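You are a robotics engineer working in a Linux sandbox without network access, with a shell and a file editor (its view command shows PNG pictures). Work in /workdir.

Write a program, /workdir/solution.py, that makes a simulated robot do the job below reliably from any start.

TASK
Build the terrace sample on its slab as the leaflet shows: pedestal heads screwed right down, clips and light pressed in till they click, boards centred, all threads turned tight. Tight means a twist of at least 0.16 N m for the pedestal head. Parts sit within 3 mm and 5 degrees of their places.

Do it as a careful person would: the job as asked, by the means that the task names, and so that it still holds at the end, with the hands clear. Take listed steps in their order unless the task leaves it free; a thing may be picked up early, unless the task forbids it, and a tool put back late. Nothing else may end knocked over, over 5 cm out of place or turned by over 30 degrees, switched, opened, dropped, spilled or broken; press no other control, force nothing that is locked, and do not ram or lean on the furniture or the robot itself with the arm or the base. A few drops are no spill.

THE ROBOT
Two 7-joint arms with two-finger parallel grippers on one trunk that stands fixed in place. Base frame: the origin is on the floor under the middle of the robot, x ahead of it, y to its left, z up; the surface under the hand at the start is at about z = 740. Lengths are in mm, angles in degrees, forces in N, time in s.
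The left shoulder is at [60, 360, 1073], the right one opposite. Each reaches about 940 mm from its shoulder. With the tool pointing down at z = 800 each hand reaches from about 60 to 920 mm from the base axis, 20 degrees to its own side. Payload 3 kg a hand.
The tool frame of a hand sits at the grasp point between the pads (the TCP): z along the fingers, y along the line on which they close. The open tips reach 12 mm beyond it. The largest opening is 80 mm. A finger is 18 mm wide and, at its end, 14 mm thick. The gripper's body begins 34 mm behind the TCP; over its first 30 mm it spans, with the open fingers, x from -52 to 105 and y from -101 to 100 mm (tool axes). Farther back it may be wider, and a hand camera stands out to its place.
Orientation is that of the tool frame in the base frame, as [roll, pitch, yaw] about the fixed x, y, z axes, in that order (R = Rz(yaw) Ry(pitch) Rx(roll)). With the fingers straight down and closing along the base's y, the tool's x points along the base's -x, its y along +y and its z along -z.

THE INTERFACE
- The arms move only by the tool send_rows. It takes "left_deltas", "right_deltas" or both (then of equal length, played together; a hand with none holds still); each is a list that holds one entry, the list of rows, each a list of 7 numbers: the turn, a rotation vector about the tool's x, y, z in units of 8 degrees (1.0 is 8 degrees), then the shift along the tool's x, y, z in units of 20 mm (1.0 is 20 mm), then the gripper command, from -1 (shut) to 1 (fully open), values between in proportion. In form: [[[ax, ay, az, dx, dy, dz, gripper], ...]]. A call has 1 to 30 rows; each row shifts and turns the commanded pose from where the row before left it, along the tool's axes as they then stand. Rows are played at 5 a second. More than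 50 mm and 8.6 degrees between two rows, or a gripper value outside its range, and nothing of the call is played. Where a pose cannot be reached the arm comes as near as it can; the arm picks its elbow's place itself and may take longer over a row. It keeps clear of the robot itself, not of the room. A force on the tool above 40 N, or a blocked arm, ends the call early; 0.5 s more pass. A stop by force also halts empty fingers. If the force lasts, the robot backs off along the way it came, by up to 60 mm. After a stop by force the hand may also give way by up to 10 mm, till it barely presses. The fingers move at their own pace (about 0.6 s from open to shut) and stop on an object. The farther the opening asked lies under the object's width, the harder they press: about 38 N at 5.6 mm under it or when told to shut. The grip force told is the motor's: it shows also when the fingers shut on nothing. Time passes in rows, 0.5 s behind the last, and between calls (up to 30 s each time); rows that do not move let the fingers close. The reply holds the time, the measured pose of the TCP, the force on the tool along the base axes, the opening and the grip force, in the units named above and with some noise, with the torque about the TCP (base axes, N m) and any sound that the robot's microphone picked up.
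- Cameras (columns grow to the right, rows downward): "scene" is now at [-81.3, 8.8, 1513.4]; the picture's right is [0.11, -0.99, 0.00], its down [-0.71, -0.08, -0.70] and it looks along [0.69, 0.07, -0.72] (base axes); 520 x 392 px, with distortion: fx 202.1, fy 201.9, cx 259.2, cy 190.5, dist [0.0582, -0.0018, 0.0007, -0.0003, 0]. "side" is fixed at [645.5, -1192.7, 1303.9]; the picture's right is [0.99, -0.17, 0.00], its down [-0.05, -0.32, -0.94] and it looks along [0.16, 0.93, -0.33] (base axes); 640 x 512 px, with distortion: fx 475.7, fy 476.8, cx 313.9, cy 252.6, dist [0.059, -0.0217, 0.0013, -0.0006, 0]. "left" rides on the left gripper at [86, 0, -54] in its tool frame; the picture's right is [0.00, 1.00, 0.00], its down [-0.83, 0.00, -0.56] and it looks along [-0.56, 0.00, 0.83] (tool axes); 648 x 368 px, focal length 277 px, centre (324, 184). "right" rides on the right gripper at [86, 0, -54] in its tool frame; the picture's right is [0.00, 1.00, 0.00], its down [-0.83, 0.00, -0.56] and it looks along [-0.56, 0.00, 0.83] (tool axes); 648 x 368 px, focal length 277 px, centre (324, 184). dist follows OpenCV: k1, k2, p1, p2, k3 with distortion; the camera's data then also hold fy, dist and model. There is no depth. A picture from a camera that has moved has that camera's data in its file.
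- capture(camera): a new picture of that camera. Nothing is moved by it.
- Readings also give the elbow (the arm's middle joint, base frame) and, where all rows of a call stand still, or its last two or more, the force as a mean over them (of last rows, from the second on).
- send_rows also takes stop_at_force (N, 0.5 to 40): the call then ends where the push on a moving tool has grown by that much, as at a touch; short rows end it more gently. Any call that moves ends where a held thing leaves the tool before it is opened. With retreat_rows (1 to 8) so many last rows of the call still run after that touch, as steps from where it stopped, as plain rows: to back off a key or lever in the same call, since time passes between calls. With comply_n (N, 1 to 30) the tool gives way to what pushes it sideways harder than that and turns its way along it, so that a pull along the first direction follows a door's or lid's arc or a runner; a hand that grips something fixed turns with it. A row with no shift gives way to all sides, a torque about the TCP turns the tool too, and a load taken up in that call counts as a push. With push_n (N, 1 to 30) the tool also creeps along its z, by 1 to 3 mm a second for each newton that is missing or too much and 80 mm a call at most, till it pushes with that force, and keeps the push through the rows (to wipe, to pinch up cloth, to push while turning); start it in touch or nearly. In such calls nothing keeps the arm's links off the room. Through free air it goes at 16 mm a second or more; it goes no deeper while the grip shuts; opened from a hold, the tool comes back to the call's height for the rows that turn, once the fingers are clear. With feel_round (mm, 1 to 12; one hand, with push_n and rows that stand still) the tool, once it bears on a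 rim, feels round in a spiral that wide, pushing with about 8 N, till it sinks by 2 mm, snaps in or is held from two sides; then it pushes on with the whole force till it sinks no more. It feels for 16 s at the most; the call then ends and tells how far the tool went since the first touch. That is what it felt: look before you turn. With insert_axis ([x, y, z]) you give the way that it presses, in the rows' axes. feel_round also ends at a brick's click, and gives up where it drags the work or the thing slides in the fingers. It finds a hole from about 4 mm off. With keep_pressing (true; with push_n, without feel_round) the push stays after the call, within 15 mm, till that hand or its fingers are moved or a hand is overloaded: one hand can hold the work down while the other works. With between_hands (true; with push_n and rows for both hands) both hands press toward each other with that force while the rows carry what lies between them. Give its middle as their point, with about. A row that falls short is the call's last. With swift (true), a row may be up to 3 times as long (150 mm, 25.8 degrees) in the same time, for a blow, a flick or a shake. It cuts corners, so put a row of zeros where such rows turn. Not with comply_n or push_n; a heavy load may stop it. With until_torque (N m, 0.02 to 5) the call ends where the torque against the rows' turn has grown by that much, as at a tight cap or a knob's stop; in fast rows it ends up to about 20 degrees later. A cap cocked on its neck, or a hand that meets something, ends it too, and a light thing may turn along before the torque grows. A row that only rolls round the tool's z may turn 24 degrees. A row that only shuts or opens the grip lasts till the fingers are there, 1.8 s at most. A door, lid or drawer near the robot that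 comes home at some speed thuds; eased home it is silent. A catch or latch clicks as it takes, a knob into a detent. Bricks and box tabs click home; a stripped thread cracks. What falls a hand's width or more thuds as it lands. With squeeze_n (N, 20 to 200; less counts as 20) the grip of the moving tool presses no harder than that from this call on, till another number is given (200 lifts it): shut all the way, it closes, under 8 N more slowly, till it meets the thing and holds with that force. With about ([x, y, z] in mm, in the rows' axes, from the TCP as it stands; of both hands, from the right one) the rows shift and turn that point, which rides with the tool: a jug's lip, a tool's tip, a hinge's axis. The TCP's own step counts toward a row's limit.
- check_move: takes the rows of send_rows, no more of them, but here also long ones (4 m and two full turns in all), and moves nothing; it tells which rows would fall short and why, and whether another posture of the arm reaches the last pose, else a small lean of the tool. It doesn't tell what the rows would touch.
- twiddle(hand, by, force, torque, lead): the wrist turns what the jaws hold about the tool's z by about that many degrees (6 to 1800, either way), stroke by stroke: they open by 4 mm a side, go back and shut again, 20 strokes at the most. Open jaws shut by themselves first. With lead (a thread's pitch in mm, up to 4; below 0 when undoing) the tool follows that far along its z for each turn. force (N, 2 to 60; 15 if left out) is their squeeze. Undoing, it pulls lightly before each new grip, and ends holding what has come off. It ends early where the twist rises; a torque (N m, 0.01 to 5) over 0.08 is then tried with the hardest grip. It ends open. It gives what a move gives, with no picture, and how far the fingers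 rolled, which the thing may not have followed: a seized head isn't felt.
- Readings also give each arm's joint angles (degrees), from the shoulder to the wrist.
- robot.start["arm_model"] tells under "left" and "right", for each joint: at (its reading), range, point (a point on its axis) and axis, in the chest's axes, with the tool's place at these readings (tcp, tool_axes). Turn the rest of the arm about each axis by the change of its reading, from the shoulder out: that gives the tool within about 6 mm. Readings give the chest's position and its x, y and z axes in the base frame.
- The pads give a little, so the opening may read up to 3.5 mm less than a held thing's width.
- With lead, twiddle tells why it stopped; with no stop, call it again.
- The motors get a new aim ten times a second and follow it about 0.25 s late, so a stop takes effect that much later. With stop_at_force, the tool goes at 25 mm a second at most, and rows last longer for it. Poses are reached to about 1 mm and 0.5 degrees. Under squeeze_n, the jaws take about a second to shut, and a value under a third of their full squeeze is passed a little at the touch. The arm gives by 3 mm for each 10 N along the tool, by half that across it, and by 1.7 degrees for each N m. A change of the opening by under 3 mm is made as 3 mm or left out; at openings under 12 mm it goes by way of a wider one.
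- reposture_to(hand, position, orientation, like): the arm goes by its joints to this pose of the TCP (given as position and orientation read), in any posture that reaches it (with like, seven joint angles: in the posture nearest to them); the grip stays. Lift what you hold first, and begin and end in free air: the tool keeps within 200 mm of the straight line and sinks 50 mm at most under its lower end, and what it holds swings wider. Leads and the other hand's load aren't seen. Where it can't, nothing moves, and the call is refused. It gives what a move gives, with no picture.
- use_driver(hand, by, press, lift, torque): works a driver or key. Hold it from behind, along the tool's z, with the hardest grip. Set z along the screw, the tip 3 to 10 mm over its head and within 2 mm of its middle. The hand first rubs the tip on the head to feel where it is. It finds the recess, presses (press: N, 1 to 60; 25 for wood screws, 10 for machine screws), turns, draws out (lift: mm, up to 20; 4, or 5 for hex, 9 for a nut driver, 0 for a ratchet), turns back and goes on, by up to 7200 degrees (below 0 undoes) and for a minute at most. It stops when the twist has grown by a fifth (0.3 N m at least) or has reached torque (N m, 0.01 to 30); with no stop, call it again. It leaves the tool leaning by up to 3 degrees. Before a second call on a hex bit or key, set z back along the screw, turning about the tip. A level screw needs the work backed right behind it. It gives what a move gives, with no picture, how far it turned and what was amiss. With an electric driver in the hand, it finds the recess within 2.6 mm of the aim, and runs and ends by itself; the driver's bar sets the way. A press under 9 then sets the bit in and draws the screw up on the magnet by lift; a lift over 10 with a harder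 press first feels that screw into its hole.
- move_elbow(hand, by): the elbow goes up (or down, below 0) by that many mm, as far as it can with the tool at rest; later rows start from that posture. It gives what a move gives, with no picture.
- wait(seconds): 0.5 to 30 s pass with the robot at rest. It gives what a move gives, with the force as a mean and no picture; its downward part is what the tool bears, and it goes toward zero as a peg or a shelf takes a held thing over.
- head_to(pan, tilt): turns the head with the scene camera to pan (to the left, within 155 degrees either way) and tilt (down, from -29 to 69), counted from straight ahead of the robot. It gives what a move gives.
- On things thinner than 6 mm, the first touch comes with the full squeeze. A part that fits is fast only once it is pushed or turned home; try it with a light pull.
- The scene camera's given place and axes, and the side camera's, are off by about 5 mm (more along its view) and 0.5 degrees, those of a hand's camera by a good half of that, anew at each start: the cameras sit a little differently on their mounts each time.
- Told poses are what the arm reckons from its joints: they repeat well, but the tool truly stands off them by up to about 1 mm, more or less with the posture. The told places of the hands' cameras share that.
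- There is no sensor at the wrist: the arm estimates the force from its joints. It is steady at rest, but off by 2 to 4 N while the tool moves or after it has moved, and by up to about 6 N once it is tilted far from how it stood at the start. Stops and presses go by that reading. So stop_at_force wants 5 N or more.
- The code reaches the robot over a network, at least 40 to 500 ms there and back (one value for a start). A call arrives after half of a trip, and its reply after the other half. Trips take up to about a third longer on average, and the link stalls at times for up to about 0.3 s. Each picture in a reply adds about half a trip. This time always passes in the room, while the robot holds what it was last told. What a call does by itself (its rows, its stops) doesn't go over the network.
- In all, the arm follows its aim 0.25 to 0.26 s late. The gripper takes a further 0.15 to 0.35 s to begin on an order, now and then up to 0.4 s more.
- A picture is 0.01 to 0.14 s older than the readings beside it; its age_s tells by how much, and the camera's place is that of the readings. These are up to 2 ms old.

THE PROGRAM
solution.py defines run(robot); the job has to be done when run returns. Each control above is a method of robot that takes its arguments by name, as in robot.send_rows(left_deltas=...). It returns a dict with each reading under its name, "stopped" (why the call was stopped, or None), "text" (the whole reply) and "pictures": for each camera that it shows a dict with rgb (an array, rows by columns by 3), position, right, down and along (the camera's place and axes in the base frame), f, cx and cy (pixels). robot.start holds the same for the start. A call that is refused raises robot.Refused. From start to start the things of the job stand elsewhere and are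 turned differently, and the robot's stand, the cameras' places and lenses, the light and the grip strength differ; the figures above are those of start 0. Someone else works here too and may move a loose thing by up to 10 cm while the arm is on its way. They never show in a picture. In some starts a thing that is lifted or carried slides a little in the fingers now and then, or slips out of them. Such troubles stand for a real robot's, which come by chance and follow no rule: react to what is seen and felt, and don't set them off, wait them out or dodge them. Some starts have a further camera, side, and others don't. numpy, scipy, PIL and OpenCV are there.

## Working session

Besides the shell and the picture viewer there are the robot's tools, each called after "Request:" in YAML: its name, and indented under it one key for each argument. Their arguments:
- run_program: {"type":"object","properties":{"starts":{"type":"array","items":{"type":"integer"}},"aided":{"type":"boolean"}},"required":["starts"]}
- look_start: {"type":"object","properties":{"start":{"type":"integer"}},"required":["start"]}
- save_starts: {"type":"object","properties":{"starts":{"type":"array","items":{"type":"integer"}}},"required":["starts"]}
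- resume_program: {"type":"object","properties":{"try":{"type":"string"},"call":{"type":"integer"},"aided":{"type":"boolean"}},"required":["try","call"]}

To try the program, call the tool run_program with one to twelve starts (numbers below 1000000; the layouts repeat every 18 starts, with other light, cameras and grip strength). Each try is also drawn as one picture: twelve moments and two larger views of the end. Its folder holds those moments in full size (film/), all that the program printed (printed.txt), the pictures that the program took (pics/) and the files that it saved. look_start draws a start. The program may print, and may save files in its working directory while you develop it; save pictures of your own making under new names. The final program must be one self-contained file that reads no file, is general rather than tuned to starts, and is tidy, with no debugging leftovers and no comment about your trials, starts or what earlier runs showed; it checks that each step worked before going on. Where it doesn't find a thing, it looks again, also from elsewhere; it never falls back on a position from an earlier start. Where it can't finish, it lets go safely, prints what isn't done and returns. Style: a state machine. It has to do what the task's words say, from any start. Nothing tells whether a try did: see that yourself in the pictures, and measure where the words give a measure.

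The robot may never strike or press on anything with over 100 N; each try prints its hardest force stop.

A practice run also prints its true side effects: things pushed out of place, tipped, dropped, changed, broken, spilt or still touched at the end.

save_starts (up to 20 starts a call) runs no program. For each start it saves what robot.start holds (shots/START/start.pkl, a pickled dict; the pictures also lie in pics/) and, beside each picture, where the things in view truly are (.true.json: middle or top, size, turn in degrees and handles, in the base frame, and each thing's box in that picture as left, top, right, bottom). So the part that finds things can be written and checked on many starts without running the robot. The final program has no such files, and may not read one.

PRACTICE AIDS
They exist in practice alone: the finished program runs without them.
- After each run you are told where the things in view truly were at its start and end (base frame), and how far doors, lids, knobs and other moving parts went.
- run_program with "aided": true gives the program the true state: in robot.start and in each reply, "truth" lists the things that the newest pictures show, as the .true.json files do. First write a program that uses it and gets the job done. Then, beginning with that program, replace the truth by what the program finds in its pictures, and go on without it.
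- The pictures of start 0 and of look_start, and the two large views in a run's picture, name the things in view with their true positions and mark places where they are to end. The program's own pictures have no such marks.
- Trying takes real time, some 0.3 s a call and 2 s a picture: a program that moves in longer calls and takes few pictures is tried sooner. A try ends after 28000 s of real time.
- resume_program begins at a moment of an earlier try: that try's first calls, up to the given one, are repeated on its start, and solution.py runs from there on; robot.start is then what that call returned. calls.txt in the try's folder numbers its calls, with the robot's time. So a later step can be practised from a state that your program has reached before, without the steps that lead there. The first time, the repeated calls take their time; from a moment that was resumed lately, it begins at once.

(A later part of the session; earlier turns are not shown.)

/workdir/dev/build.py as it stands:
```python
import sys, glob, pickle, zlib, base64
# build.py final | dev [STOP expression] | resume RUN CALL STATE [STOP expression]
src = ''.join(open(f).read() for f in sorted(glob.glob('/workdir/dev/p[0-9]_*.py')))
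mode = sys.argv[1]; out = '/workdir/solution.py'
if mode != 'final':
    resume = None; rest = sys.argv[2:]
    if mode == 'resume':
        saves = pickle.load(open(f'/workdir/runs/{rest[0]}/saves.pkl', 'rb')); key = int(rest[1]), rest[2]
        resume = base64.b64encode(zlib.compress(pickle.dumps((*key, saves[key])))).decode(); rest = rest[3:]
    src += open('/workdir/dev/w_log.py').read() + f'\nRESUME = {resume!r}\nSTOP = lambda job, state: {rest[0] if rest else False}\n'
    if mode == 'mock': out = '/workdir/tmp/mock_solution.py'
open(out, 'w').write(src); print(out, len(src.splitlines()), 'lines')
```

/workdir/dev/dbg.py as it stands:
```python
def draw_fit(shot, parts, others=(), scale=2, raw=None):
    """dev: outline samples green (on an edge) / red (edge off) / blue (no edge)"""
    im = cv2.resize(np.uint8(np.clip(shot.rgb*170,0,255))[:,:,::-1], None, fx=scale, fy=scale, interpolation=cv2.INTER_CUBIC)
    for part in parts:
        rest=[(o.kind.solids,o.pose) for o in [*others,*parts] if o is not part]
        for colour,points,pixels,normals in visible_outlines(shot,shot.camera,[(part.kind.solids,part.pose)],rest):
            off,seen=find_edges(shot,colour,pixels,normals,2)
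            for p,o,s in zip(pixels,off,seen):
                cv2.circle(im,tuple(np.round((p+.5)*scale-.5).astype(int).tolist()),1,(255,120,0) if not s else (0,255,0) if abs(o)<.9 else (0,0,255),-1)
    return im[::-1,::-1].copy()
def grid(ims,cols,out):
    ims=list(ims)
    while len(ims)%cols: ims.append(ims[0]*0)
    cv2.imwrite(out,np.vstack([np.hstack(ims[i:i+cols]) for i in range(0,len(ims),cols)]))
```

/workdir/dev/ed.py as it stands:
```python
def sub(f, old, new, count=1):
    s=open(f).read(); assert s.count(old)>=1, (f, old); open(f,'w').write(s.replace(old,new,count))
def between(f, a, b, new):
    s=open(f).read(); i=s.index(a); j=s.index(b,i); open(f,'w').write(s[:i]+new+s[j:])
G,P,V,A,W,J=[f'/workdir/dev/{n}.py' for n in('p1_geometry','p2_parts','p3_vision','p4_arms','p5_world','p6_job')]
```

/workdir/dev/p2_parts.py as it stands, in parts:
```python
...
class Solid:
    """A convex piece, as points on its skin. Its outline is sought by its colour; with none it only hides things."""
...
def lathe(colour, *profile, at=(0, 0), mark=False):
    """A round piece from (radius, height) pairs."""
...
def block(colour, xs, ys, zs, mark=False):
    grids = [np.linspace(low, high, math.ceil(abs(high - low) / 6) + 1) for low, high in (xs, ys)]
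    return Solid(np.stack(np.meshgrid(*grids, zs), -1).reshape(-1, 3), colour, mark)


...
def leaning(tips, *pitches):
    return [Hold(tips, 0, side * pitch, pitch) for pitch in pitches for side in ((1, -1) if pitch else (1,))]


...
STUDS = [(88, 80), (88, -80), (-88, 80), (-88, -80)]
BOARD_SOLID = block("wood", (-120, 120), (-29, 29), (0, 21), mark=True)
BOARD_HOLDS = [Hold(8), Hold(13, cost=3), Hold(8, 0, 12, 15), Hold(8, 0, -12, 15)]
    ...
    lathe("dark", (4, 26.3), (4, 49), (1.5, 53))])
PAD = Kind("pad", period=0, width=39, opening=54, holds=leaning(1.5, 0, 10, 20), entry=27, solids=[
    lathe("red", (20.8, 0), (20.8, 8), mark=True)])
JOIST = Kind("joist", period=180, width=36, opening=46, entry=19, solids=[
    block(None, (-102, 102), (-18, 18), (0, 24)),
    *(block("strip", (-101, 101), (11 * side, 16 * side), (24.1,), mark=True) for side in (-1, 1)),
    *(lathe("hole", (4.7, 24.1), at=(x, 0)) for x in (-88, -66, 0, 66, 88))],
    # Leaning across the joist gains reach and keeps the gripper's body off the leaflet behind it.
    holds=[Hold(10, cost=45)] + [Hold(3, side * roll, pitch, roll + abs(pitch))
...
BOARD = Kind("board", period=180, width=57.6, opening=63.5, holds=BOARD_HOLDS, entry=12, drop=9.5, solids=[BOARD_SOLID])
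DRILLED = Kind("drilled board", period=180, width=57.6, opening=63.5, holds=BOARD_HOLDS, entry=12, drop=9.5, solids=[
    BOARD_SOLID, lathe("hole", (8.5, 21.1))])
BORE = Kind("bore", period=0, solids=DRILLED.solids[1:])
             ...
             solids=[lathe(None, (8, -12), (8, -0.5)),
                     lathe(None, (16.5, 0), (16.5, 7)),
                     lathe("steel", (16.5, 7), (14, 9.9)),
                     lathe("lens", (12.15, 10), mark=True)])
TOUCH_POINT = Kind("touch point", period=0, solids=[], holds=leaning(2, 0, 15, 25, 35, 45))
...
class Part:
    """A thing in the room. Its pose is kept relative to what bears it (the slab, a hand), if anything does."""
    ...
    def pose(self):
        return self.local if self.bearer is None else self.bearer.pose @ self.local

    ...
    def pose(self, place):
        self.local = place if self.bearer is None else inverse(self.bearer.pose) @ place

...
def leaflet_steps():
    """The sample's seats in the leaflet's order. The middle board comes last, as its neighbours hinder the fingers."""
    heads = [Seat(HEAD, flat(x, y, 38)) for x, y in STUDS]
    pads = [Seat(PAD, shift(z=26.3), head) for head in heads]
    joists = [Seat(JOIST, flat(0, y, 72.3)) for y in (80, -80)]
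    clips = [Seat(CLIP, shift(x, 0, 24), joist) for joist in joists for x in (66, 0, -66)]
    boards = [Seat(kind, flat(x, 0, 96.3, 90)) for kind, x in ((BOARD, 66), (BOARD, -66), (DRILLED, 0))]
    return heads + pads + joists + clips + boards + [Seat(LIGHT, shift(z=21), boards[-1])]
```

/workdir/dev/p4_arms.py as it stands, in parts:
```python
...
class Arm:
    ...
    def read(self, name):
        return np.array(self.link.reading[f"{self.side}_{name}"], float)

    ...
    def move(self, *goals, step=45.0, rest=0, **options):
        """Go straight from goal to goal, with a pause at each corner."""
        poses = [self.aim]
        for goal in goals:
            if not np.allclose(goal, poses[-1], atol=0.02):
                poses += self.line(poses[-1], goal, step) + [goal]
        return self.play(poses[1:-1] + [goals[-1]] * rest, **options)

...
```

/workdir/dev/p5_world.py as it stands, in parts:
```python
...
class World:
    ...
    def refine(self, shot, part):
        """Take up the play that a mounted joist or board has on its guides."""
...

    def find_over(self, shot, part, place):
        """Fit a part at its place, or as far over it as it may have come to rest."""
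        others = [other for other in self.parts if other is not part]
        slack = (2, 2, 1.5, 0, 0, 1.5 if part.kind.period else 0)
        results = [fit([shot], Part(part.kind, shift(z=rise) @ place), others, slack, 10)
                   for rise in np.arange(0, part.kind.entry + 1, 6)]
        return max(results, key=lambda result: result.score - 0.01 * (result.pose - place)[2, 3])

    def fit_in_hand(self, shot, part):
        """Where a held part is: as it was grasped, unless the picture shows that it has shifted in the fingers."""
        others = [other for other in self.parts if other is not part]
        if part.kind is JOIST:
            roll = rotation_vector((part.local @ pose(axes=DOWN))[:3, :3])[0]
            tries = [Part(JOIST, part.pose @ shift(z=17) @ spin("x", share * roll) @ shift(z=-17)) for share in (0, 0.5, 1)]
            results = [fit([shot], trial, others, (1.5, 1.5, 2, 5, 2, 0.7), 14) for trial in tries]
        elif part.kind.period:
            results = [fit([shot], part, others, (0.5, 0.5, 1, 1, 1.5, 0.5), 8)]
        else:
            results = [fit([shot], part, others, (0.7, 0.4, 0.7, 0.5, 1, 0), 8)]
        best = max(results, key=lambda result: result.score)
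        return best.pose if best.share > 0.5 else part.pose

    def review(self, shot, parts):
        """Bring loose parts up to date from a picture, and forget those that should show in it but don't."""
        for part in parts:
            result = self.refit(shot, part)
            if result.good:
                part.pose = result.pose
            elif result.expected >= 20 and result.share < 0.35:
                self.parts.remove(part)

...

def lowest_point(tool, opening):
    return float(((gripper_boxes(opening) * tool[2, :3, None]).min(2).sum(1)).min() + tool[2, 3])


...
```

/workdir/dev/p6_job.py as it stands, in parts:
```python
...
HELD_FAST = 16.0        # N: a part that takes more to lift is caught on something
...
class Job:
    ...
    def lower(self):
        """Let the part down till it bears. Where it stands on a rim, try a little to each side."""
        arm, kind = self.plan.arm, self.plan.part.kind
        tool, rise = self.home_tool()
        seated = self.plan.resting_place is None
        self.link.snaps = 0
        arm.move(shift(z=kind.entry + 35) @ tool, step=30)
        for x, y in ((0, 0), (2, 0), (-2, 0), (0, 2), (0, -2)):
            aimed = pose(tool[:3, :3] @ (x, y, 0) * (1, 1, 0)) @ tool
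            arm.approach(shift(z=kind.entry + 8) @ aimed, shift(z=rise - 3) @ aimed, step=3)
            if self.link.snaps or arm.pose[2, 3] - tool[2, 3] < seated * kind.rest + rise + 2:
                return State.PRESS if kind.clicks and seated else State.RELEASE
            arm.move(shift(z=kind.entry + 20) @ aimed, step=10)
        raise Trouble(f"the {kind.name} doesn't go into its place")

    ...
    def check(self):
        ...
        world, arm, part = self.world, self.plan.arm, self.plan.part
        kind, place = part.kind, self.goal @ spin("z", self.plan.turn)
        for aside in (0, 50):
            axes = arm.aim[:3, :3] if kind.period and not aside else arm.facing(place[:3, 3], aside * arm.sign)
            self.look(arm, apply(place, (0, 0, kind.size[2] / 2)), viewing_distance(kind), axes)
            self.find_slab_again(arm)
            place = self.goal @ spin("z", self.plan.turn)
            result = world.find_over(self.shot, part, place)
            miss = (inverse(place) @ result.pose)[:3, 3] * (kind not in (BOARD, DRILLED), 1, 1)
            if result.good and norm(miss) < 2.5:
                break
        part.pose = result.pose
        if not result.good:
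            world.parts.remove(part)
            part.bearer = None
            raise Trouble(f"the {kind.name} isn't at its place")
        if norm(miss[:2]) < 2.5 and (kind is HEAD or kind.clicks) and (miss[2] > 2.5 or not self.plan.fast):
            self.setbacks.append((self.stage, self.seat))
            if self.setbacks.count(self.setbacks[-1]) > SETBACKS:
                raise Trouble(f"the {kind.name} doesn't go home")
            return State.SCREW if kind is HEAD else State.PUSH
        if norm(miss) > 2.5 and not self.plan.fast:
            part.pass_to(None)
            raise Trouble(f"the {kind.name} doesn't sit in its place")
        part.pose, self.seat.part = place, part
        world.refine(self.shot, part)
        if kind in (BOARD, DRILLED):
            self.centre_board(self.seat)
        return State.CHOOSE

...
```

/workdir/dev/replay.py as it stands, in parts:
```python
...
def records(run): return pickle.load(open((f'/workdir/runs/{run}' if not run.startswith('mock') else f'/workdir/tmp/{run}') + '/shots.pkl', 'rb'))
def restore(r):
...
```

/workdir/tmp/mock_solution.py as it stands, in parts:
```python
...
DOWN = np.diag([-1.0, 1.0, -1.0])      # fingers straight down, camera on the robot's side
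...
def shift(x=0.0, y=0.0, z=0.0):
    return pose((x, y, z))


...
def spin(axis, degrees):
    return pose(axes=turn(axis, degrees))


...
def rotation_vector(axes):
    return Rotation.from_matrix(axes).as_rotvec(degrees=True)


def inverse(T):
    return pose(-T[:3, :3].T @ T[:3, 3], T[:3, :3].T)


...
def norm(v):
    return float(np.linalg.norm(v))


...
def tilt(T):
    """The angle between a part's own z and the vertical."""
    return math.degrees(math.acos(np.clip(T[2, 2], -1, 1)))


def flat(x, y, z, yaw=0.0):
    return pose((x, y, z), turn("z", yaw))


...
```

View /workdir/tmp/v.png

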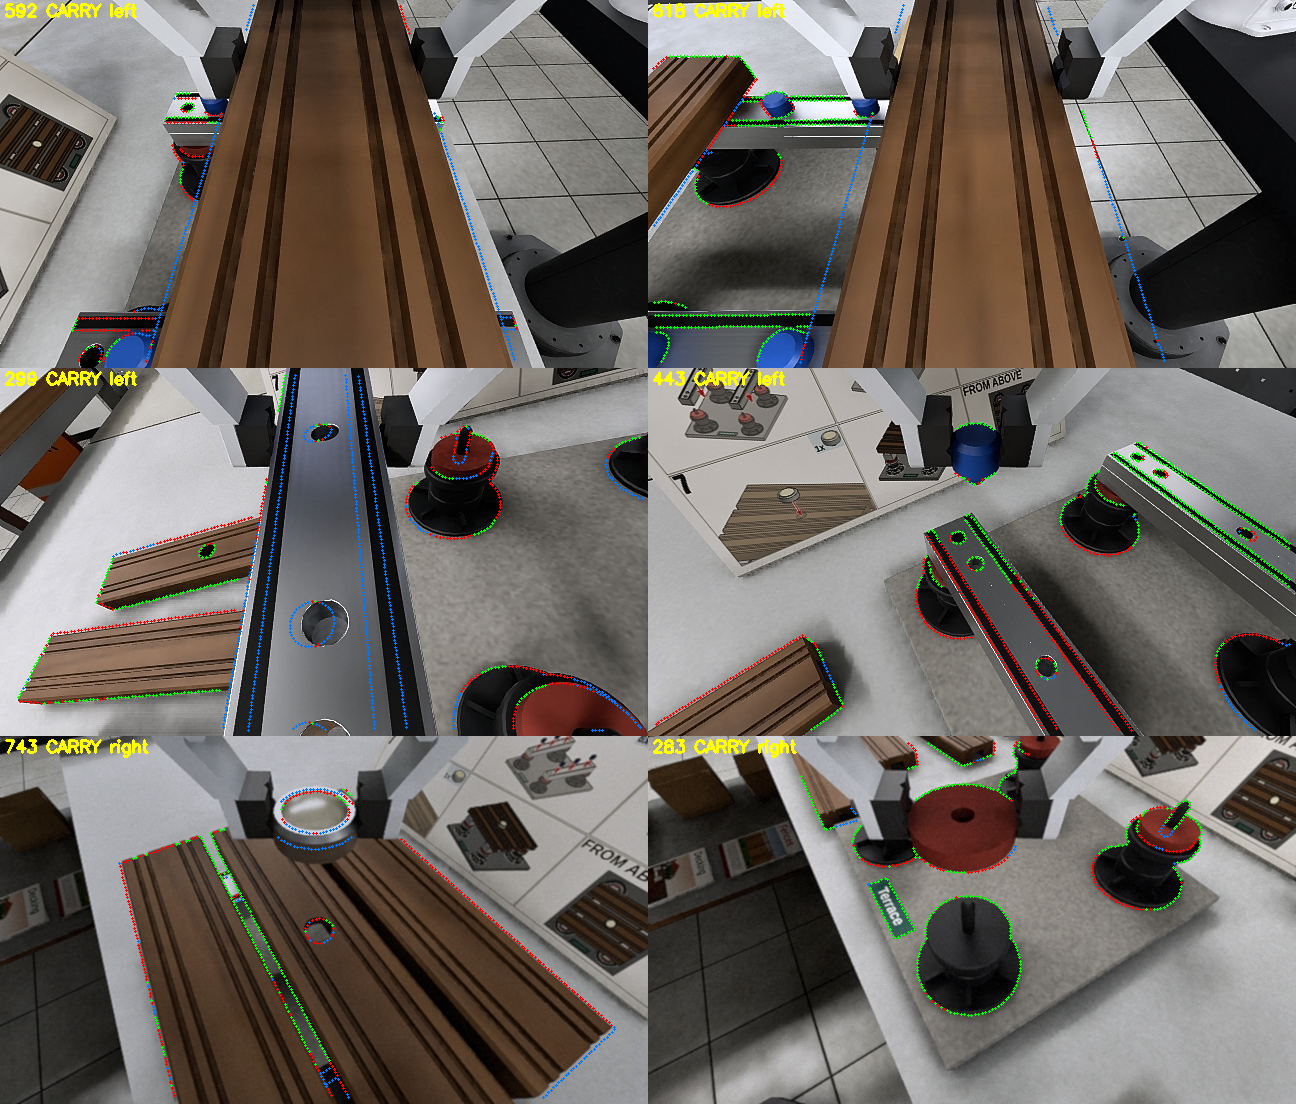

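```bash
cd /workdir && python3 - <<'E'
exec(open('/workdir/dev/ed.py').read())
sub(P,'''BOARD_SOLID = block("wood", (-120, 120), (-29, 29), (0, 21), mark=True)''',
'''BOARD_SOLID = Solid(np.vstack([block(None, (-120, 120), (-width, width), zs).points
                               for width, zs in ((29, (0, 19.8)), (28, (20.8,)))]), "wood", mark=True)''')
sub(P,'lathe("hole", (8.5, 21.1))','lathe("hole", (8.5, 20.9))')
sub(P,'''                     lathe(None, (16.5, 0), (16.5, 7)),
                     lathe("steel", (16.5, 7), (14, 9.9)),
                     lathe("lens", (12.15, 10), mark=True)])''','''                     lathe(None, (16.5, 0), (16.5, 8.5)),
                     lathe("steel", (16.5, 8.5), (14, 11.4)),
                     lathe("lens", (12.15, 11.5), mark=True)])''')
sub(P,'flat(x, y, 38))','flat(x, y, 37.7))'); sub(P,'shift(z=26.3), head','shift(z=26.1), head'); sub(P,'flat(0, y, 72.3)','flat(0, y, 71.7)')
sub(P,'flat(x, 0, 96.3, 90)','flat(x, 0, 95.7, 90)'); sub(P,'shift(z=21), boards','shift(z=20.8), boards')
sub(P,'period=180, width=36, opening=46, entry=19,','period=180, width=36, opening=46, entry=19, rest=5,')
sub(P,'holds=leaning(1.5, 0, 10, 20), entry=27,','holds=leaning(1.5, 0, 10, 20), entry=27, rest=2,')
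between(W,'    def fit_in_hand(self','    def review(self','''    def fit_in_hand(self, shot, part):
        """Where a held part is: as it was grasped, unless the picture shows that it has slid or rolled in the fingers."""
        others = [other for other in self.parts if other is not part]
        rolls, slack = [0], (0.7, 0.4, 1.2, 0.5, 1.5, 0)
        if part.kind is JOIST:
            roll = rotation_vector((part.local @ pose(axes=DOWN))[:3, :3])[0]
            rolls, slack = [0, 0.4 * roll, 0.8 * roll], (1.5, 1.5, 2, 5, 2, 0.7)
        elif part.kind.period:
            slack = (0.5, 0.5, 1.5, 1, 2, 0.5)
        best = None
        for slide in (0, 3, 6, 9, 12):
            for roll in rolls:
                place = shift(z=-slide) @ part.pose @ shift(z=17) @ spin("x", roll) @ shift(z=-17)
                result = fit([shot], Part(part.kind, place), others, slack, 14)
                if best is None or result.share > best.share + 0.03:
                    best = result
            if best.share > 0.8:
                break
        return best.pose if best.share > 0.45 else part.pose

''')
E
cat > tmp/t12.py <<'E'
exec(open('/workdir/dev/replay.py').read())
TRUE_NAME = {'slab': 'pedestal slab', 'head': 'pedestal head', 'pad': 'joist pad', 'joist': 'aluminium joist', 'clip': 'board clip','board': 'reeded teak', 'drilled board': 'drilled teak', 'light': 'light'}
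_fit=fit; L=[]
def fit(*a,**k):
    r=_fit(*a,**k); L.append(r); return r
ims=[]
for run in sys.argv[2:]:
  last=None
  for r in records(run):
    if r['state']!='CARRY' or r['part'] is None: continue
    sh,w,p=restore(r)
    if p.kind.name not in sys.argv[1].split(',') or p.bearer is None: continue
    L.clear(); p0=p.pose; p.pose=w.fit_in_hand(sh,p); d=inverse(p0)@p.pose
    T=[t for t in r['truth'] if TRUE_NAME[p.kind.name] in t['name']]; s=p.skin; mid=(s.max(0)+s.min(0))/2
    t=min(T,key=lambda t:norm(t['centre']-mid),default=None)
    print(run[4:],r['call'],p.kind.name,'moved',d[:3,3],rotation_vector(d[:3,:3]),'err',t and mid-t['centre'],f"tilt {tilt(p.pose):.1f}/{t and t['tilt']}",[round(x.share,2) for x in L])
    ims.append(draw_fit(sh,[p],w.parts,scale=.66))
grid(ims[:12],3,'tmp/v.png')
E
python3 tmp/t12.py "joist,board,drilled board,light" 011_start3 011_start1 011_start2 011_start13 | cut -c1-200
```

```text
start3 299 joist moved [ 0.2 -0.5 -0.6] [4.4 0.2 0.2] err [ 0.6 -0.1  0.6] tilt 4.6/4 [0.99, 0.99, 0.98]
start3 315 joist moved [ 0.7  1.2 -1.4] [-3.6  0.1 -0.1] err [-0.3  0.6 -0.1] tilt 3.7/2 [0.95, 0.97, 0.94]
start3 335 joist moved [ 0.7 -1.3 -2.5] [-12.6   0.3  -0. ] err [0.3 1.  0. ] tilt 12.6/12 [0.23, 0.73, 0.72, 0.88, 0.97, 0.97]
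start3 354 joist moved [ 0.6 -1.5 -2.3] [-13.    0.1  -0. ] err [-0.1  0.3  0.5] tilt 12.9/12 [0.26, 0.97, 0.97]
start3 373 joist moved [ 0.4 -0.8 -2.2] [-10.8   0.2  -0.1] err [-0.3 -0.1  1. ] tilt 11.0/12 [0.96, 0.97, 0.97]
start3 392 joist moved [ 0.7 -1.5 -2.3] [-13.2   0.4  -0.1] err [-0.7  0.9  0.1] tilt 13.2/12 [0.24, 0.97, 0.97]
start3 427 joist moved [ 0.4  0.2 -0.4] [-5.6  0.2 -0.2] err [0.2 0.9 0.7] tilt 5.5/5 [0.95, 0.96, 0.96]
start3 592 board moved [-0.  -0.2 -0.5] [ 0.1  0.2 -0. ] err [-0.6 -0.6 -0.3] tilt 0.3/0 [0.93]
start3 618 board moved [-0.   0.2 -7.9] [-0.   0.1 -0.1] err [-0.3 -1.5 -0.6] tilt 0.2/1 [0.36, 0.94]
start3 637 board moved [-0.  -0.2 -7.7] [ 0.1  0.1 -0. ] err [-0.6 -0.6 -0.6] tilt 0.2/0 [0.4, 0.95]
start3 656 board moved [-0.  -0.3 -7.5] [ 0.2  0.3 -0. ] err [-0.1 -0.7 -0. ] tilt 0.5/0 [1.0]
start3 675 board moved [-0.   0.2 -7.7] [-0.1  0.1 -0.1] err [ 0.2 -1.2 -0.2] tilt 0.0/0 [0.55, 1.0]
start3 702 board moved [-0.  -0.3 -0.9] [0.1 0.2 0. ] err [-0.5  0.2 -0.5] tilt 0.3/0 [0.98]
start3 727 drilled board moved [ 1.  -0.4 -0.5] [ 0.3  0.2 -0.1] err [-0.8 -2.1 -0.2] tilt 0.2/0 [0.98]
start3 743 light moved [ 0.7  0.1 -1.2] [-0.2  1.8 -0. ] err None tilt 1.6/None [0.73, 0.41, 0.4, 0.25, 0.1]
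start1 280 joist moved [ 1.3  0.6 -1.6] [-2.6  0.3  0. ] err [-0.8  1.3 -0. ] tilt 2.4/2 [1.0, 1.0, 1.0]
start1 299 joist moved [ 1.1 -0.4 -2.4] [-5.9  0.4  0.2] err [0.3 1.2 0. ] tilt 5.8/5 [1.0, 1.0, 1.0]
start1 318 joist moved [ 0.9 -1.2 -2.2] [-8.2  0.5  0. ] err [1.5 1.3 0.2] tilt 8.2/8 [0.98, 0.99, 0.99]
start1 337 joist moved [ 1.  -1.3 -2.4] [-8.5  0.1  0.2] err [ 1.   0.5 -0.1] tilt 8.6/9 [0.97, 0.98, 0.99]
start1 356 joist moved [ 0.4 -1.4 -2.1] [-9.1  0.6  0. ] err [ 1.1  1.2 -0.3] tilt 9.1/9 [0.97, 0.98, 0.99]
start1 375 joist moved [ 0.8 -1.4 -2.2] [-9.3  0.6  0.1] err [ 1.5  0.6 -0.3] tilt 9.4/9 [0.98, 0.98, 0.98]
start1 394 joist moved [ 0.8 -1.3 -2.2] [-9.6  0.2  0.3] err [ 1.2  0.5 -0.7] tilt 9.5/10 [0.98, 0.98, 0.98]
start2 318 joist moved [-0.8 -1.6 -1. ] [-8.5  0.1 -0. ] err [0.4 0.3 0.3] tilt 8.8/9 [0.98, 0.99, 0.99]
start2 337 joist moved [-0.2 -2.7 -0.9] [-12.7   0.3   0.2] err [ 0.4 -0.3  0.5] tilt 12.8/14 [0.97, 0.98, 0.98]
start2 356 joist moved [-0.2 -2.6 -1. ] [-12.5   0.2   0.1] err [ 0.3 -0.2 -0.5] tilt 12.5/14 [0.95, 0.96, 0.95]
start2 375 joist moved [-0.3 -2.6 -1.1] [-12.1   0.2   0.1] err [ 1.1  0.3 -0.3] tilt 12.3/13 [0.96, 0.96, 0.96]
start2 394 joist moved [-0.4 -2.6 -1. ] [-12.    0.6   0. ] err [ 0.1 -0.4 -0.4] tilt 12.0/13 [0.95, 0.96, 0.97]
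start2 413 joist moved [-0.7 -2.5 -1.1] [-12.    0.2   0.1] err [ 0.6 -0.6  0.1] tilt 12.1/13 [0.95, 0.95, 0.95]
start2 432 joist moved [-0.3 -2.5 -1.1] [-12.1   0.1   0.1] err [-0.1 -0.7 -0.5] tilt 12.1/13 [0.95, 0.95, 0.96]
start13 328 joist moved [-0.2 -0.4 -1.2] [5.3 0.3 0.1] err [ 0.7 -0.6 -0.8] tilt 5.4/5 [0.98, 0.96, 0.96]
start13 355 joist moved [-0.2 -0.3 -1.5] [ 3.2  0.1 -0. ] err [-0.7  0.2 -0.8] tilt 3.2/3 [0.98, 0.98, 0.98]
start13 357 joist moved [-0.3 -0.3 -1.3] [ 3.6 -0.1 -0.1] err [-0.7  0.1 -0.6] tilt 10.3/11 [0.98, 0.98, 0.98]
start13 377 joist moved [-1.9  1.5  0.1] [12.4  5.3  0.6] err [-0.8 -0.6 -0.2] tilt 13.2/14 [0.96, 0.96, 0.96]
start13 396 joist moved [-1.9  1.6  0.2] [12.1  5.5  0.7] err [-0.6  0.4 -0.7] tilt 13.4/14 [0.98, 0.98, 0.99]
start13 415 joist moved [-0.4  1.8  0.2] [12.5  0.1 -0.1] err [-0.6  0.3 -0.9] tilt 12.5/14 [0.96, 0.96, 0.96]
start13 434 joist moved [-0.4  2.   0.3] [12.4  0.1 -0.1] err [-0.3 -0.3 -0.6] tilt 12.3/13 [0.96, 0.96, 0.97]
```

```bash
cd /workdir && sed -i 's/lathe(None, (16.5, 0), (16.5, 8.5))/lathe(None, (16.5, 0), (16.5, 8))/; s/lathe("steel", (16.5, 8.5), (14, 11.4))/lathe("steel", (16.5, 8), (14, 10.7))/; s/lathe("lens", (12.15, 11.5)/lathe("lens", (12.15, 10.8)/' dev/p2_parts.py && for k in 1 2 3 13; do awk '/^CHECK/{c=1;n=0} /^[A-Z]/&&!/^CHECK/{c=0} c&&/fit slab/{n=0; getline; print}' runs/011_start$k/log2.txt | sed -E 's/at \[[^]]*\]//; s/ +/ /g' ; done | sort -s -k2,2 | cut -c1-90 | column -c 200
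```

```text
bash: column: command not found
```

```bash
cd /workdir && for k in 1 2 3 13; do awk '/^CHECK/{c=1;n=0} /^[A-Z]/&&!/^CHECK/{c=0} c&&/fit slab/{n=0; getline; print}' runs/011_start$k/log2.txt | sed -E 's/at \[[^]]*\]//; s/\] \[[^]]*\]/]/; s/ +/ /g; s/fit //; s/moved //' ; done | sort -s -k1,1 | cut -c1-60 | paste - - - 
```

```text
 board [-0.9 -0.1 -2.1] 160/174=0.92 L0.70	 board [ 0.7 -0.2 -0.3] 166/174=0.95 L0.85	 board [-0.2 0.1 -2. ] 161/174=0.93 L0.73
 clip [ 0.3 0.3 -0.7] 32/32=1.00 L1.00	 clip [-0.3 -0.2 -0.2] 32/32=1.00 L1.00	 clip [ 0.4 0.3 -0.5] 30/30=1.00 L1.00
 clip [ 0.1 -0.2 -0.2] 31/31=1.00 L1.00	 clip [ 0.3 -0.1 -0.5] 31/31=1.00 L1.00	 clip [ 0.4 -0.3 -0.4] 28/31=0.90 L0.85
 clip [0.2 0.1 0.5] 29/31=0.94 L0.95	 clip [ 0.3 -0.2 -0.1] 28/31=0.90 L0.85	 clip [0.2 0.3 0.7] 28/31=0.90 L1.00
 drilled board [ 0.5 -0.3 -1.3] 167/183=0.91 L0.74	 head [-0.6 0. -0.8] 42/45=0.93 L0.89	 head [-0.6 0.1 -0.1] 41/43=0.95 L0.92
 head [-0.6 0.2 -0.6] 41/42=0.98 L0.96	 head [-0.6 0.2 -0.4] 42/44=0.95 L0.96	 head [-0.6 -0.2 -0.7] 43/44=0.98 L0.96
 head [-0.6 0.2 -0.2] 42/43=0.98 L1.00	 head [-0.5 0.2 -1. ] 41/43=0.95 L0.96	 head [-0.5 0.1 -0.7] 42/44=0.95 L0.92
 head [-0.5 -0.1 -0.6] 42/44=0.95 L0.92	 head [-0.6 0.2 -0.1] 42/44=0.95 L0.92	 head [-0.4 0.3 -1. ] 42/42=1.00 L1.00
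 head [-0.4 0.2 -1.1] 41/42=0.98 L1.00	 head [-0.5 -0.1 -0.9] 42/43=0.98 L0.96	 head [-0.6 0.2 -0.1] 44/45=0.98 L0.96
 head [-0.4 0.3 -1. ] 44/45=0.98 L1.00	 head [-0.6 0.2 -0.5] 43/45=0.96 L0.96	 joist [-0.1 0. -0.5] 277/285=0.97 L0.96
 joist [-0.2 0.1 0.7] 255/282=0.90 L0.64	 light [-0.2 -0.2 0.4] 72/83=0.87 L0.91	 pad [-2.2 -0.7 1.3] 62/67=0.93 L0.98
 pad [-0.5 -0.5 0.5] 64/67=0.96 L0.92	 pad [-0.6 0.5 0.3] 62/64=0.97 L0.98	 pad [-0.1 -0. -0.5] 62/64=0.97 L0.98
 pad [-0.8 0.5 0.1] 63/65=0.97 L0.98	 pad [-0.8 -0. -0.1] 55/56=0.98 L1.00	 pad [-1.6 0. 0.8] 62/65=0.95 L0.98
 pad [-1. 1.1 1.2] 62/65=0.95 L0.92	 pad [-1.1 0. 0.8] 62/65=0.95 L0.98	 pad [-1.2 0.4 -0.1] 64/66=0.97 L0.98
 pad [-0.9 1.4 0.8] 64/65=0.98 L0.97	 pad [-1.6 -0.6 0.7] 65/66=0.98 L1.00	 pad [-1.5 0.1 0.7] 65/65=1.00 L1.00
 pad [-1. -0.2 0.7] 66/67=0.99 L1.00	 pad [-1.7 -0.2 0.9] 60/64=0.94 L0.95	 pad [-0.8 1. 1.1] 60/64=0.94 L0.89
 pad [-1.2 0.3 1. ] 61/64=0.95 L1.00	 pad [-0.7 0.5 0.4] 65/65=1.00 L1.00	 pad [-1.9 0.1 0.7] 62/64=0.97 L0.98
 pad [-1.2 -0. -0.2] 57/58=0.98 L0.97	 pad [-1. 0.3 0.9] 63/66=0.95 L0.98	 pad [-0.5 1.3 1.3] 62/66=0.94 L0.90
 pad [-1.4 0.1 0.9] 63/66=0.95 L0.98	 pad [-0.9 1.2 1.2] 64/66=0.97 L0.95	 pad [-0.8 -0.2 -0.3] 66/67=0.99 L1.00
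 pad [-1.1 0.7 0.6] 65/66=0.98 L1.00	 pad [-0.5 1.6 0.8] 63/66=0.95 L0.92	 pad [-1.8 -0.9 0.6] 62/65=0.95 L0.98
 pad [-0.7 -1.5 0.8] 58/64=0.91 L0.84	 pad [-1.3 0.1 0.5] 62/65=0.95 L0.95	
```

```bash
cd /workdir && python3 - <<'E'
exec(open('/workdir/dev/ed.py').read())
between(W,'    def find_over(self','    def fit_in_hand(self','''    def find_over(self, shot, part, place):
        """Fit a part at its place, or else as far over it as it may have come to rest."""
        others = [other for other in self.parts if other is not part]
        slack = (5 if part.kind in (BOARD, DRILLED) else 2, 2, 0.4, 0, 0, 1.5 if part.kind.period else 0)
        results = []
        for rise in np.arange(0, part.kind.entry + 1, 3):
            results.append(fit([shot], Part(part.kind, shift(z=rise) @ place), others, slack, 10))
            if results[-1].good and norm(misplacement(part.kind, shift(z=rise) @ place, results[-1].pose)) < 2.2:
                return results[-1]
        return max(results, key=lambda result: result.score)

''')
sub(W,'''def lowest_point(tool''','''def misplacement(kind, place, actual):
    """How far a part is off its place, in that place's axes. Along a board it doesn't count: that is set later."""
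    return (inverse(place) @ actual)[:3, 3] * (kind not in (BOARD, DRILLED), 1, 1)


def lowest_point(tool''')
sub(J,"miss = (inverse(place) @ result.pose)[:3, 3] * (kind not in (BOARD, DRILLED), 1, 1)","miss = misplacement(kind, place, result.pose)")
sub(J,"if result.good and norm(miss) < 2.5:","if result.good and norm(miss) < 2.3:")
sub(J,"(miss[2] > 2.5 or not self.plan.fast)","(miss[2] > 4 or not self.plan.fast)")
sub(J,"if norm(miss) > 2.5 and not self.plan.fast:","if norm(miss) > 2.3 and not self.plan.fast:")
sub(J,'''"""Let the part down till it bears. Where it stands on a rim, try a little to each side."""''','''"""Let the part down till it bears. If it has stood on a rim before, try a little to each side as well."""''')
sub(J,"for x, y in ((0, 0), (2, 0), (-2, 0), (0, 2), (0, -2)):","for x, y in ((0, 0), (2, 0), (-2, 0), (0, 2), (0, -2))[:5 if self.plan.setbacks else 1]:")
sub(J,"""            arm.move(shift(z=kind.entry + 20) @ aimed, step=10)
""","""            if arm.move(shift(z=kind.entry + 14) @ aimed, step=5, stop_at_force=HELD_FAST):
                break
""")
sub(J,"""        part.pose, self.seat.part = place, part
        world.refine(self.shot, part)
""","""        part.pose, self.seat.part = place @ shift((inverse(place) @ result.pose)[0, 3] - miss[0]), part
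        world.refine(self.shot, part)
""")
E
python3 dev/build.py mock && (timeout 550 python3 dev/mock.py 14 > tmp/a.txt & timeout 550 python3 dev/mock.py 7 > tmp/b.txt; wait); cat tmp/a.txt tmp/b.txt; grep -v "^\[" tmp/mock14/log.txt tmp/mock7/log.txt | head -20; python3 dev/build.py dev
```

```text
/workdir/tmp/mock_solution.py 1596 lines
layout 14
147 log lines; last: [495] t894 PARK>DONE cpu0.1

layout 7
147 log lines; last: [497] t901 PARK>DONE cpu0.1

tmp/mock14/log.txt:   mock: touched board [686.9  54.  867.8]
tmp/mock14/log.txt:   mock: touched board [686.9  54.  867.8]
tmp/mock14/log.txt:   mock: fell drilled board 6.7
tmp/mock7/log.txt:   mock: touched board [683.6  74.7 867.8]
tmp/mock7/log.txt:   mock: touched board [683.6  74.7 867.8]
tmp/mock7/log.txt:   mock: fell drilled board 6.6
/workdir/solution.py 1596 lines
```

Request:
run_program:
  starts: [4,5,7,8,14,16]
  aided: true

```text
start 4: the program ran to its end; ended at 1175 s after 563 calls; force stops 2, the hardest at 40 N; side effects: none; picture: runs/012_start4/film.png
truly, at the start (base frame, mm): pedestal slab middle [740.0, 82.0, 766.0], turned -87.0 degrees; joist pad middle [721.0, -293.0, 744.0], turned -93.0 degrees; joist pad middle [590.0, -385.0, 744.0], turned -94.0 degrees; joist pad middle [780.0, -290.0, 744.0], turned -90.0 degrees; joist pad middle [668.0, -393.0, 744.0], turned -84.0 degrees; aluminium joist middle [857.0, 349.0, 752.0], turned -8.0 degrees; aluminium joist middle [931.0, -218.0, 752.0], turned 16.0 degrees; reeded teak board middle [584.0, 406.0, 750.0], turned -92.0 degrees; drilled teak board middle [770.0, 370.0, 750.0], turned -90.0 degrees; reeded teak board middle [686.0, 388.0, 750.0], turned -89.0 degrees; pedestal head middle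 [702.0, -142.0, 766.0], turned -85.0 degrees; pedestal head middle [704.0, -221.0, 766.0], turned -98.0 degrees; pedestal head middle [787.0, -137.0, 766.0], turned -86.0 degrees; pedestal head middle [789.0, -223.0, 766.0], turned -94.0 degrees; board clip middle [571.0, -155.0, 754.0], turned -87.0 degrees; board clip middle [574.0, -203.0, 754.0], turned -87.0 degrees
truly, at the end (base frame, mm): pedestal slab middle [721.0, 84.0, 766.0], turned -87.0 degrees; joist pad middle [812.0, 8.0, 807.0], turned -75.0 degrees; joist pad middle [629.0, 159.0, 807.0], turned -46.0 degrees; joist pad middle [637.0, 0.0, 807.0], turned -72.0 degrees; joist pad middle [805.0, 168.0, 807.0], turned -38.0 degrees; aluminium joist middle [717.0, 163.0, 823.0], turned 93.0 degrees; aluminium joist middle [724.0, 5.0, 823.0], turned -87.0 degrees; reeded teak board middle [655.0, 76.0, 846.0], turned -87.0 degrees; drilled teak board middle [720.0, 82.0, 846.0], turned -87.0 degrees; reeded teak board middle [786.0, 87.0, 846.0], turned -87.0 degrees; pedestal head middle [805.0, 168.0, 804.0], turned -58.0 degrees; pedestal head middle [629.0, 160.0, 804.0], turned -45.0 degrees; pedestal head middle [637.0, 0.0, 804.0], turned -56.0 degrees; pedestal head middle [813.0, 8.0, 804.0], turned -63.0 degrees; board clip middle [717.0, 163.0, 837.0], turned -69.0 degrees; board clip middle [658.0, 2.0, 837.0], turned -68.0 degrees
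169 log lines; last: [561] t1174 PARK>DONE cpu0.0
LOWER: the right arm was stopped: stopped in row 6 (right hand): the force on the tool passed its limit at 40 N (the rea
DRAG: the joist isn't where it was
LOWER: the clip doesn't go into its place
LOWER: the clip doesn't go into its place
LOWER: the board doesn't go into its place
RETURN_SLAB: the left arm was stopped: stopped in row 13 (left hand): the force on the tool passed its limit at 40 N (th

start 5: the program ran to its end; ended at 1121 s after 578 calls; force stops 1, the hardest at 40 N; side effects: none; picture: runs/012_start5/film.png
truly, at the start (base frame, mm): pedestal slab middle [738.0, 57.0, 766.0], turned -89.0 degrees; joist pad middle [689.0, -286.0, 744.0], turned -85.0 degrees; joist pad middle [593.0, -388.0, 744.0], turned -77.0 degrees; joist pad middle [754.0, -299.0, 744.0], turned -84.0 degrees; joist pad middle [685.0, -358.0, 744.0], turned -105.0 degrees; aluminium joist middle [941.0, 368.0, 752.0], turned -36.0 degrees; aluminium joist middle [855.0, -242.0, 752.0], turned 1.0 degrees; reeded teak board middle [566.0, 365.0, 750.0], turned -90.0 degrees; drilled teak board middle [784.0, 333.0, 750.0], turned -84.0 degrees; reeded teak board middle [643.0, 390.0, 750.0], turned -88.0 degrees; pedestal head middle [710.0, -123.0, 766.0], turned -92.0 degrees; pedestal head middle [694.0, -217.0, 766.0], turned -85.0 degrees; pedestal head middle [788.0, -133.0, 766.0], turned -88.0 degrees; pedestal head middle [781.0, -219.0, 766.0], turned -94.0 degrees; board clip middle [576.0, -122.0, 754.0], turned -88.0 degrees; board clip middle [577.0, -170.0, 754.0], turned -88.0 degrees
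truly, at the end (base frame, mm): pedestal slab middle [720.0, 56.0, 766.0], turned -90.0 degrees; joist pad middle [632.0, -23.0, 807.0], turned -88.0 degrees; joist pad middle [808.0, 136.0, 807.0], turned -32.0 degrees; joist pad middle [807.0, -23.0, 807.0], turned -69.0 degrees; joist pad middle [632.0, 136.0, 807.0], turned -60.0 degrees; aluminium joist middle [719.0, -23.0, 823.0], turned -90.0 degrees; aluminium joist middle [719.0, 136.0, 823.0], turned 90.0 degrees; reeded teak board middle [785.0, 56.0, 846.0], turned -90.0 degrees; drilled teak board middle [719.0, 53.0, 846.0], turned -90.0 degrees; reeded teak board middle [653.0, 52.0, 846.0], turned -90.0 degrees; pedestal head middle [808.0, 136.0, 804.0], turned -94.0 degrees; pedestal head middle [632.0, 137.0, 804.0], turned -38.0 degrees; pedestal head middle [632.0, -23.0, 804.0], turned -80.0 degrees; pedestal head middle [808.0, -24.0, 804.0], turned -60.0 degrees; board clip middle [719.0, -23.0, 837.0], turned -73.0 degrees; board clip middle [785.0, -23.0, 837.0], turned -73.0 degrees
185 log lines; last: [576] t1121 PARK>DONE cpu0.0
SIGHT: the head isn't where it was
LOWER: the pad doesn't go into its place
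LOWER: the pad doesn't go into its place
DRAG: the joist isn't where it was
CARRY: the left arm was stopped: stopped in row 4 (left hand): the held thing left the tool; the commanded pose is now t
RECOVER: the board left the fingers
GRASP: a finger met something beside the board
RETURN_SLAB: the left arm was stopped: stopped in row 12 (left hand): the force on the tool passed its limit at 40 N (th

start 7: the program ran to its end; ended at 1110 s after 663 calls; force stops 1, the hardest at 40 N; side effects: none; picture: runs/012_start7/film.png
truly, at the start (base frame, mm): pedestal slab middle [739.0, 75.0, 766.0], turned -96.0 degrees; joist pad middle [696.0, -297.0, 744.0], turned -94.0 degrees; joist pad middle [715.0, -360.0, 744.0], turned -83.0 degrees; joist pad middle [778.0, -292.0, 744.0], turned -88.0 degrees; joist pad middle [840.0, -386.0, 744.0], turned -87.0 degrees; aluminium joist middle [861.0, 417.0, 752.0], turned -13.0 degrees; aluminium joist middle [864.0, -240.0, 752.0], turned 0.0 degrees; reeded teak board middle [572.0, 380.0, 750.0], turned -88.0 degrees; drilled teak board middle [756.0, 368.0, 750.0], turned -89.0 degrees; reeded teak board middle [671.0, 393.0, 750.0], turned -89.0 degrees; pedestal head middle [701.0, -142.0, 766.0], turned -97.0 degrees; pedestal head middle [714.0, -225.0, 766.0], turned -85.0 degrees; pedestal head middle [780.0, -121.0, 766.0], turned -83.0 degrees; pedestal head middle [795.0, -220.0, 766.0], turned -95.0 degrees; board clip middle [589.0, -151.0, 754.0], turned -93.0 degrees; board clip middle [586.0, -199.0, 754.0], turned -93.0 degrees
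truly, at the end (base frame, mm): pedestal slab middle [720.0, 70.0, 766.0], turned -97.0 degrees; joist pad middle [643.0, 160.0, 807.0], turned -50.0 degrees; joist pad middle [797.0, -20.0, 807.0], turned -45.0 degrees; joist pad middle [817.0, 139.0, 807.0], turned -49.0 degrees; joist pad middle [623.0, 3.0, 807.0], turned -64.0 degrees; aluminium joist middle [729.0, 149.0, 823.0], turned 83.0 degrees; aluminium joist middle [710.0, -8.0, 823.0], turned -97.0 degrees; reeded teak board middle [784.0, 61.0, 846.0], turned -97.0 degrees; drilled teak board middle [719.0, 69.0, 846.0], turned -97.0 degrees; reeded teak board middle [654.0, 76.0, 846.0], turned -97.0 degrees; pedestal head middle [817.0, 139.0, 804.0], turned -72.0 degrees; pedestal head middle [643.0, 161.0, 804.0], turned -27.0 degrees; pedestal head middle [623.0, 2.0, 804.0], turned -61.0 degrees; pedestal head middle [798.0, -20.0, 804.0], turned -55.0 degrees; board clip middle [729.0, 149.0, 837.0], turned -67.0 degrees; board clip middle [710.0, -8.0, 837.0], turned -82.0 degrees
195 log lines; last: [661] t1110 PARK>DONE cpu0.0
GRASP: the jaws didn't close on the pad
LOWER: the pad doesn't go into its place
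LOWER: the pad doesn't go into its place
LOWER: the board doesn't go into its place
LOWER: the board doesn't go into its place
LOWER: the board doesn't go into its place
LOWER: the board doesn't go into its place
LOWER: the board doesn't go into its place
LOWER: the board doesn't go into its place
RETURN_SLAB: the left arm was stopped: stopped in row 8 (left hand): the force on the tool passed its limit at 40 N (the

start 8: the program ran to its end; ended at 896 s after 538 calls; force stops 0; side effects: none; picture: runs/012_start8/film.png
truly, at the start (base frame, mm): pedestal slab middle [726.0, 75.0, 766.0], turned -94.0 degrees; joist pad middle [708.0, -270.0, 744.0], turned -76.0 degrees; joist pad middle [677.0, -352.0, 744.0], turned -105.0 degrees; joist pad middle [770.0, -277.0, 744.0], turned -87.0 degrees; joist pad middle [826.0, -401.0, 744.0], turned -58.0 degrees; aluminium joist middle [860.0, 387.0, 752.0], turned 4.0 degrees; aluminium joist middle [891.0, -251.0, 752.0], turned -25.0 degrees; reeded teak board middle [583.0, 381.0, 750.0], turned -83.0 degrees; drilled teak board middle [761.0, 362.0, 750.0], turned -88.0 degrees; reeded teak board middle [680.0, 365.0, 750.0], turned -90.0 degrees; pedestal head middle [713.0, -126.0, 766.0], turned -91.0 degrees; pedestal head middle [712.0, -195.0, 766.0], turned -93.0 degrees; pedestal head middle [789.0, -124.0, 766.0], turned -89.0 degrees; pedestal head middle [785.0, -203.0, 766.0], turned -86.0 degrees; board clip middle [564.0, -124.0, 754.0], turned -85.0 degrees; board clip middle [568.0, -171.0, 754.0], turned -85.0 degrees
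truly, at the end (base frame, mm): pedestal slab middle [710.0, 72.0, 766.0], turned -95.0 degrees; joist pad middle [790.0, -15.0, 807.0], turned -67.0 degrees; joist pad middle [614.0, 1.0, 807.0], turned -66.0 degrees; joist pad middle [629.0, 159.0, 807.0], turned -47.0 degrees; joist pad middle [804.0, 145.0, 807.0], turned -2.0 degrees; aluminium joist middle [716.0, 151.0, 823.0], turned 85.0 degrees; aluminium joist middle [702.0, -6.0, 823.0], turned -95.0 degrees; reeded teak board middle [774.0, 66.0, 846.0], turned -95.0 degrees; drilled teak board middle [708.0, 73.0, 846.0], turned -95.0 degrees; reeded teak board middle [644.0, 79.0, 846.0], turned -95.0 degrees; pedestal head middle [804.0, 144.0, 804.0], turned -46.0 degrees; pedestal head middle [629.0, 160.0, 804.0], turned -37.0 degrees; pedestal head middle [615.0, 0.0, 804.0], turned -62.0 degrees; pedestal head middle [790.0, -15.0, 804.0], turned -63.0 degrees; marker light middle [708.0, 73.0, 858.0], turned -59.0 degrees; clip holder middle [595.0, -201.0, 746.0], turned -85.0 degrees
160 log lines; last: [537] t896 PARK>DONE cpu0.0
LOWER: the head doesn't go into its place
LOWER: the clip doesn't go into its place
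LOWER: the clip doesn't go into its place
LOWER: the board doesn't go into its place

start 14: the program ran to its end; ended at 826 s after 481 calls; force stops 0; side effects: none; picture: runs/012_start14/film.png
truly, at the start (base frame, mm): pedestal slab middle [742.0, 54.0, 766.0], turned -92.0 degrees; joist pad middle [696.0, -280.0, 744.0], turned -87.0 degrees; joist pad middle [645.0, -391.0, 744.0], turned -86.0 degrees; joist pad middle [784.0, -299.0, 744.0], turned -87.0 degrees; joist pad middle [815.0, -406.0, 744.0], turned -98.0 degrees; aluminium joist middle [837.0, 334.0, 752.0], turned -1.0 degrees; aluminium joist middle [887.0, -251.0, 752.0], turned -11.0 degrees; reeded teak board middle [578.0, 396.0, 750.0], turned -90.0 degrees; drilled teak board middle [765.0, 371.0, 750.0], turned -92.0 degrees; reeded teak board middle [653.0, 341.0, 750.0], turned -90.0 degrees; pedestal head middle [706.0, -138.0, 766.0], turned -76.0 degrees; pedestal head middle [693.0, -213.0, 766.0], turned -94.0 degrees; pedestal head middle [790.0, -131.0, 766.0], turned -99.0 degrees; pedestal head middle [776.0, -220.0, 766.0], turned -81.0 degrees; board clip middle [554.0, -138.0, 754.0], turned -80.0 degrees; board clip middle [562.0, -186.0, 754.0], turned -80.0 degrees
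truly, at the end (base frame, mm): pedestal slab middle [686.0, 53.0, 766.0], turned -94.0 degrees; joist pad middle [769.0, -33.0, 807.0], turned -60.0 degrees; aluminium joist middle [681.0, -26.0, 823.0], turned 86.0 degrees; aluminium joist middle [691.0, 133.0, 823.0], turned 86.0 degrees; reeded teak board middle [578.0, 395.0, 750.0], turned 90.0 degrees; drilled teak board middle [765.0, 371.0, 750.0], turned -92.0 degrees; reeded teak board middle [655.0, 341.0, 750.0], turned -91.0 degrees; pedestal head middle [779.0, 127.0, 804.0], turned -30.0 degrees; pedestal head middle [603.0, 138.0, 804.0], turned -51.0 degrees; pedestal head middle [593.0, -22.0, 804.0], turned -86.0 degrees; pedestal head middle [769.0, -32.0, 804.0], turned -52.0 degrees; board clip middle [757.0, 128.0, 837.0], turned -55.0 degrees; board clip middle [747.0, -30.0, 837.0], turned -84.0 degrees; marker light middle [604.0, -284.0, 754.0], turned -80.0 degrees; clip holder middle [592.0, -214.0, 746.0], turned -80.0 degrees
158 log lines; last: [477] t826 PARK>DONE cpu0.0
LOWER: the clip doesn't go into its place
GRASP: a finger met something beside the board
GRASP: a finger met something beside the board
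GRASP: a finger met something beside the board
GRASP: a finger met something beside the board
GRASP: a finger met something beside the board
GRASP: a finger met something beside the board
LOWER: the board doesn't go into its place
Not done: board, board, drilled board, light

start 16: the program ran to its end; ended at 173 s after 77 calls; force stops 0; side effects: none; picture: runs/012_start16/film.png
truly, at the start (base frame, mm): pedestal slab middle [739.0, 55.0, 766.0], turned -88.0 degrees; joist pad middle [703.0, -295.0, 744.0], turned -92.0 degrees; joist pad middle [695.0, -389.0, 744.0], turned -111.0 degrees; joist pad middle [762.0, -288.0, 744.0], turned -77.0 degrees; joist pad middle [781.0, -399.0, 744.0], turned -77.0 degrees; aluminium joist middle [864.0, 411.0, 752.0], turned 5.0 degrees; aluminium joist middle [850.0, -255.0, 752.0], turned -1.0 degrees; reeded teak board middle [589.0, 402.0, 750.0], turned -98.0 degrees; drilled teak board middle [757.0, 334.0, 750.0], turned -92.0 degrees; reeded teak board middle [680.0, 365.0, 750.0], turned -90.0 degrees; pedestal head middle [702.0, -130.0, 766.0], turned -90.0 degrees; pedestal head middle [702.0, -213.0, 766.0], turned -90.0 degrees; pedestal head middle [772.0, -136.0, 766.0], turned -88.0 degrees; pedestal head middle [782.0, -215.0, 766.0], turned -91.0 degrees; board clip middle [585.0, -150.0, 754.0], turned -99.0 degrees; board clip middle [578.0, -198.0, 754.0], turned -99.0 degrees
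truly, at the end (base frame, mm): pedestal slab middle [684.0, 56.0, 766.0], turned -90.0 degrees; joist pad middle [703.0, -295.0, 744.0], turned -92.0 degrees; joist pad middle [695.0, -389.0, 744.0], turned -111.0 degrees; joist pad middle [762.0, -288.0, 744.0], turned -77.0 degrees; joist pad middle [781.0, -399.0, 744.0], turned -77.0 degrees; aluminium joist middle [864.0, 411.0, 752.0], turned 5.0 degrees; aluminium joist middle [850.0, -255.0, 752.0], turned -1.0 degrees; reeded teak board middle [589.0, 402.0, 750.0], turned -98.0 degrees; drilled teak board middle [757.0, 334.0, 750.0], turned -92.0 degrees; reeded teak board middle [680.0, 365.0, 750.0], turned -90.0 degrees; pedestal head middle [702.0, -130.0, 766.0], turned -90.0 degrees; pedestal head middle [702.0, -213.0, 766.0], turned -90.0 degrees; pedestal head middle [772.0, -136.0, 766.0], turned -88.0 degrees; pedestal head middle [771.0, 136.0, 813.0], turned 69.0 degrees; board clip middle [585.0, -150.0, 754.0], turned -99.0 degrees; board clip middle [578.0, -198.0, 754.0], turned -99.0 degrees
40 log lines; last: [75] t173 PARK>DONE cpu0.0
SCREW: the right arm was stopped: stopped in row 9 (right hand): the held thing left the tool; the commanded pose is now
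SCREW: the right hand doesn't get to its place
SCREW: the right hand doesn't get to its place
SCREW: the right hand doesn't get to its place
Not done: head, head, head, head, pad, pad, pad, pad, joist, joist, clip, clip, clip, clip, clip, clip, board, board, dr
```

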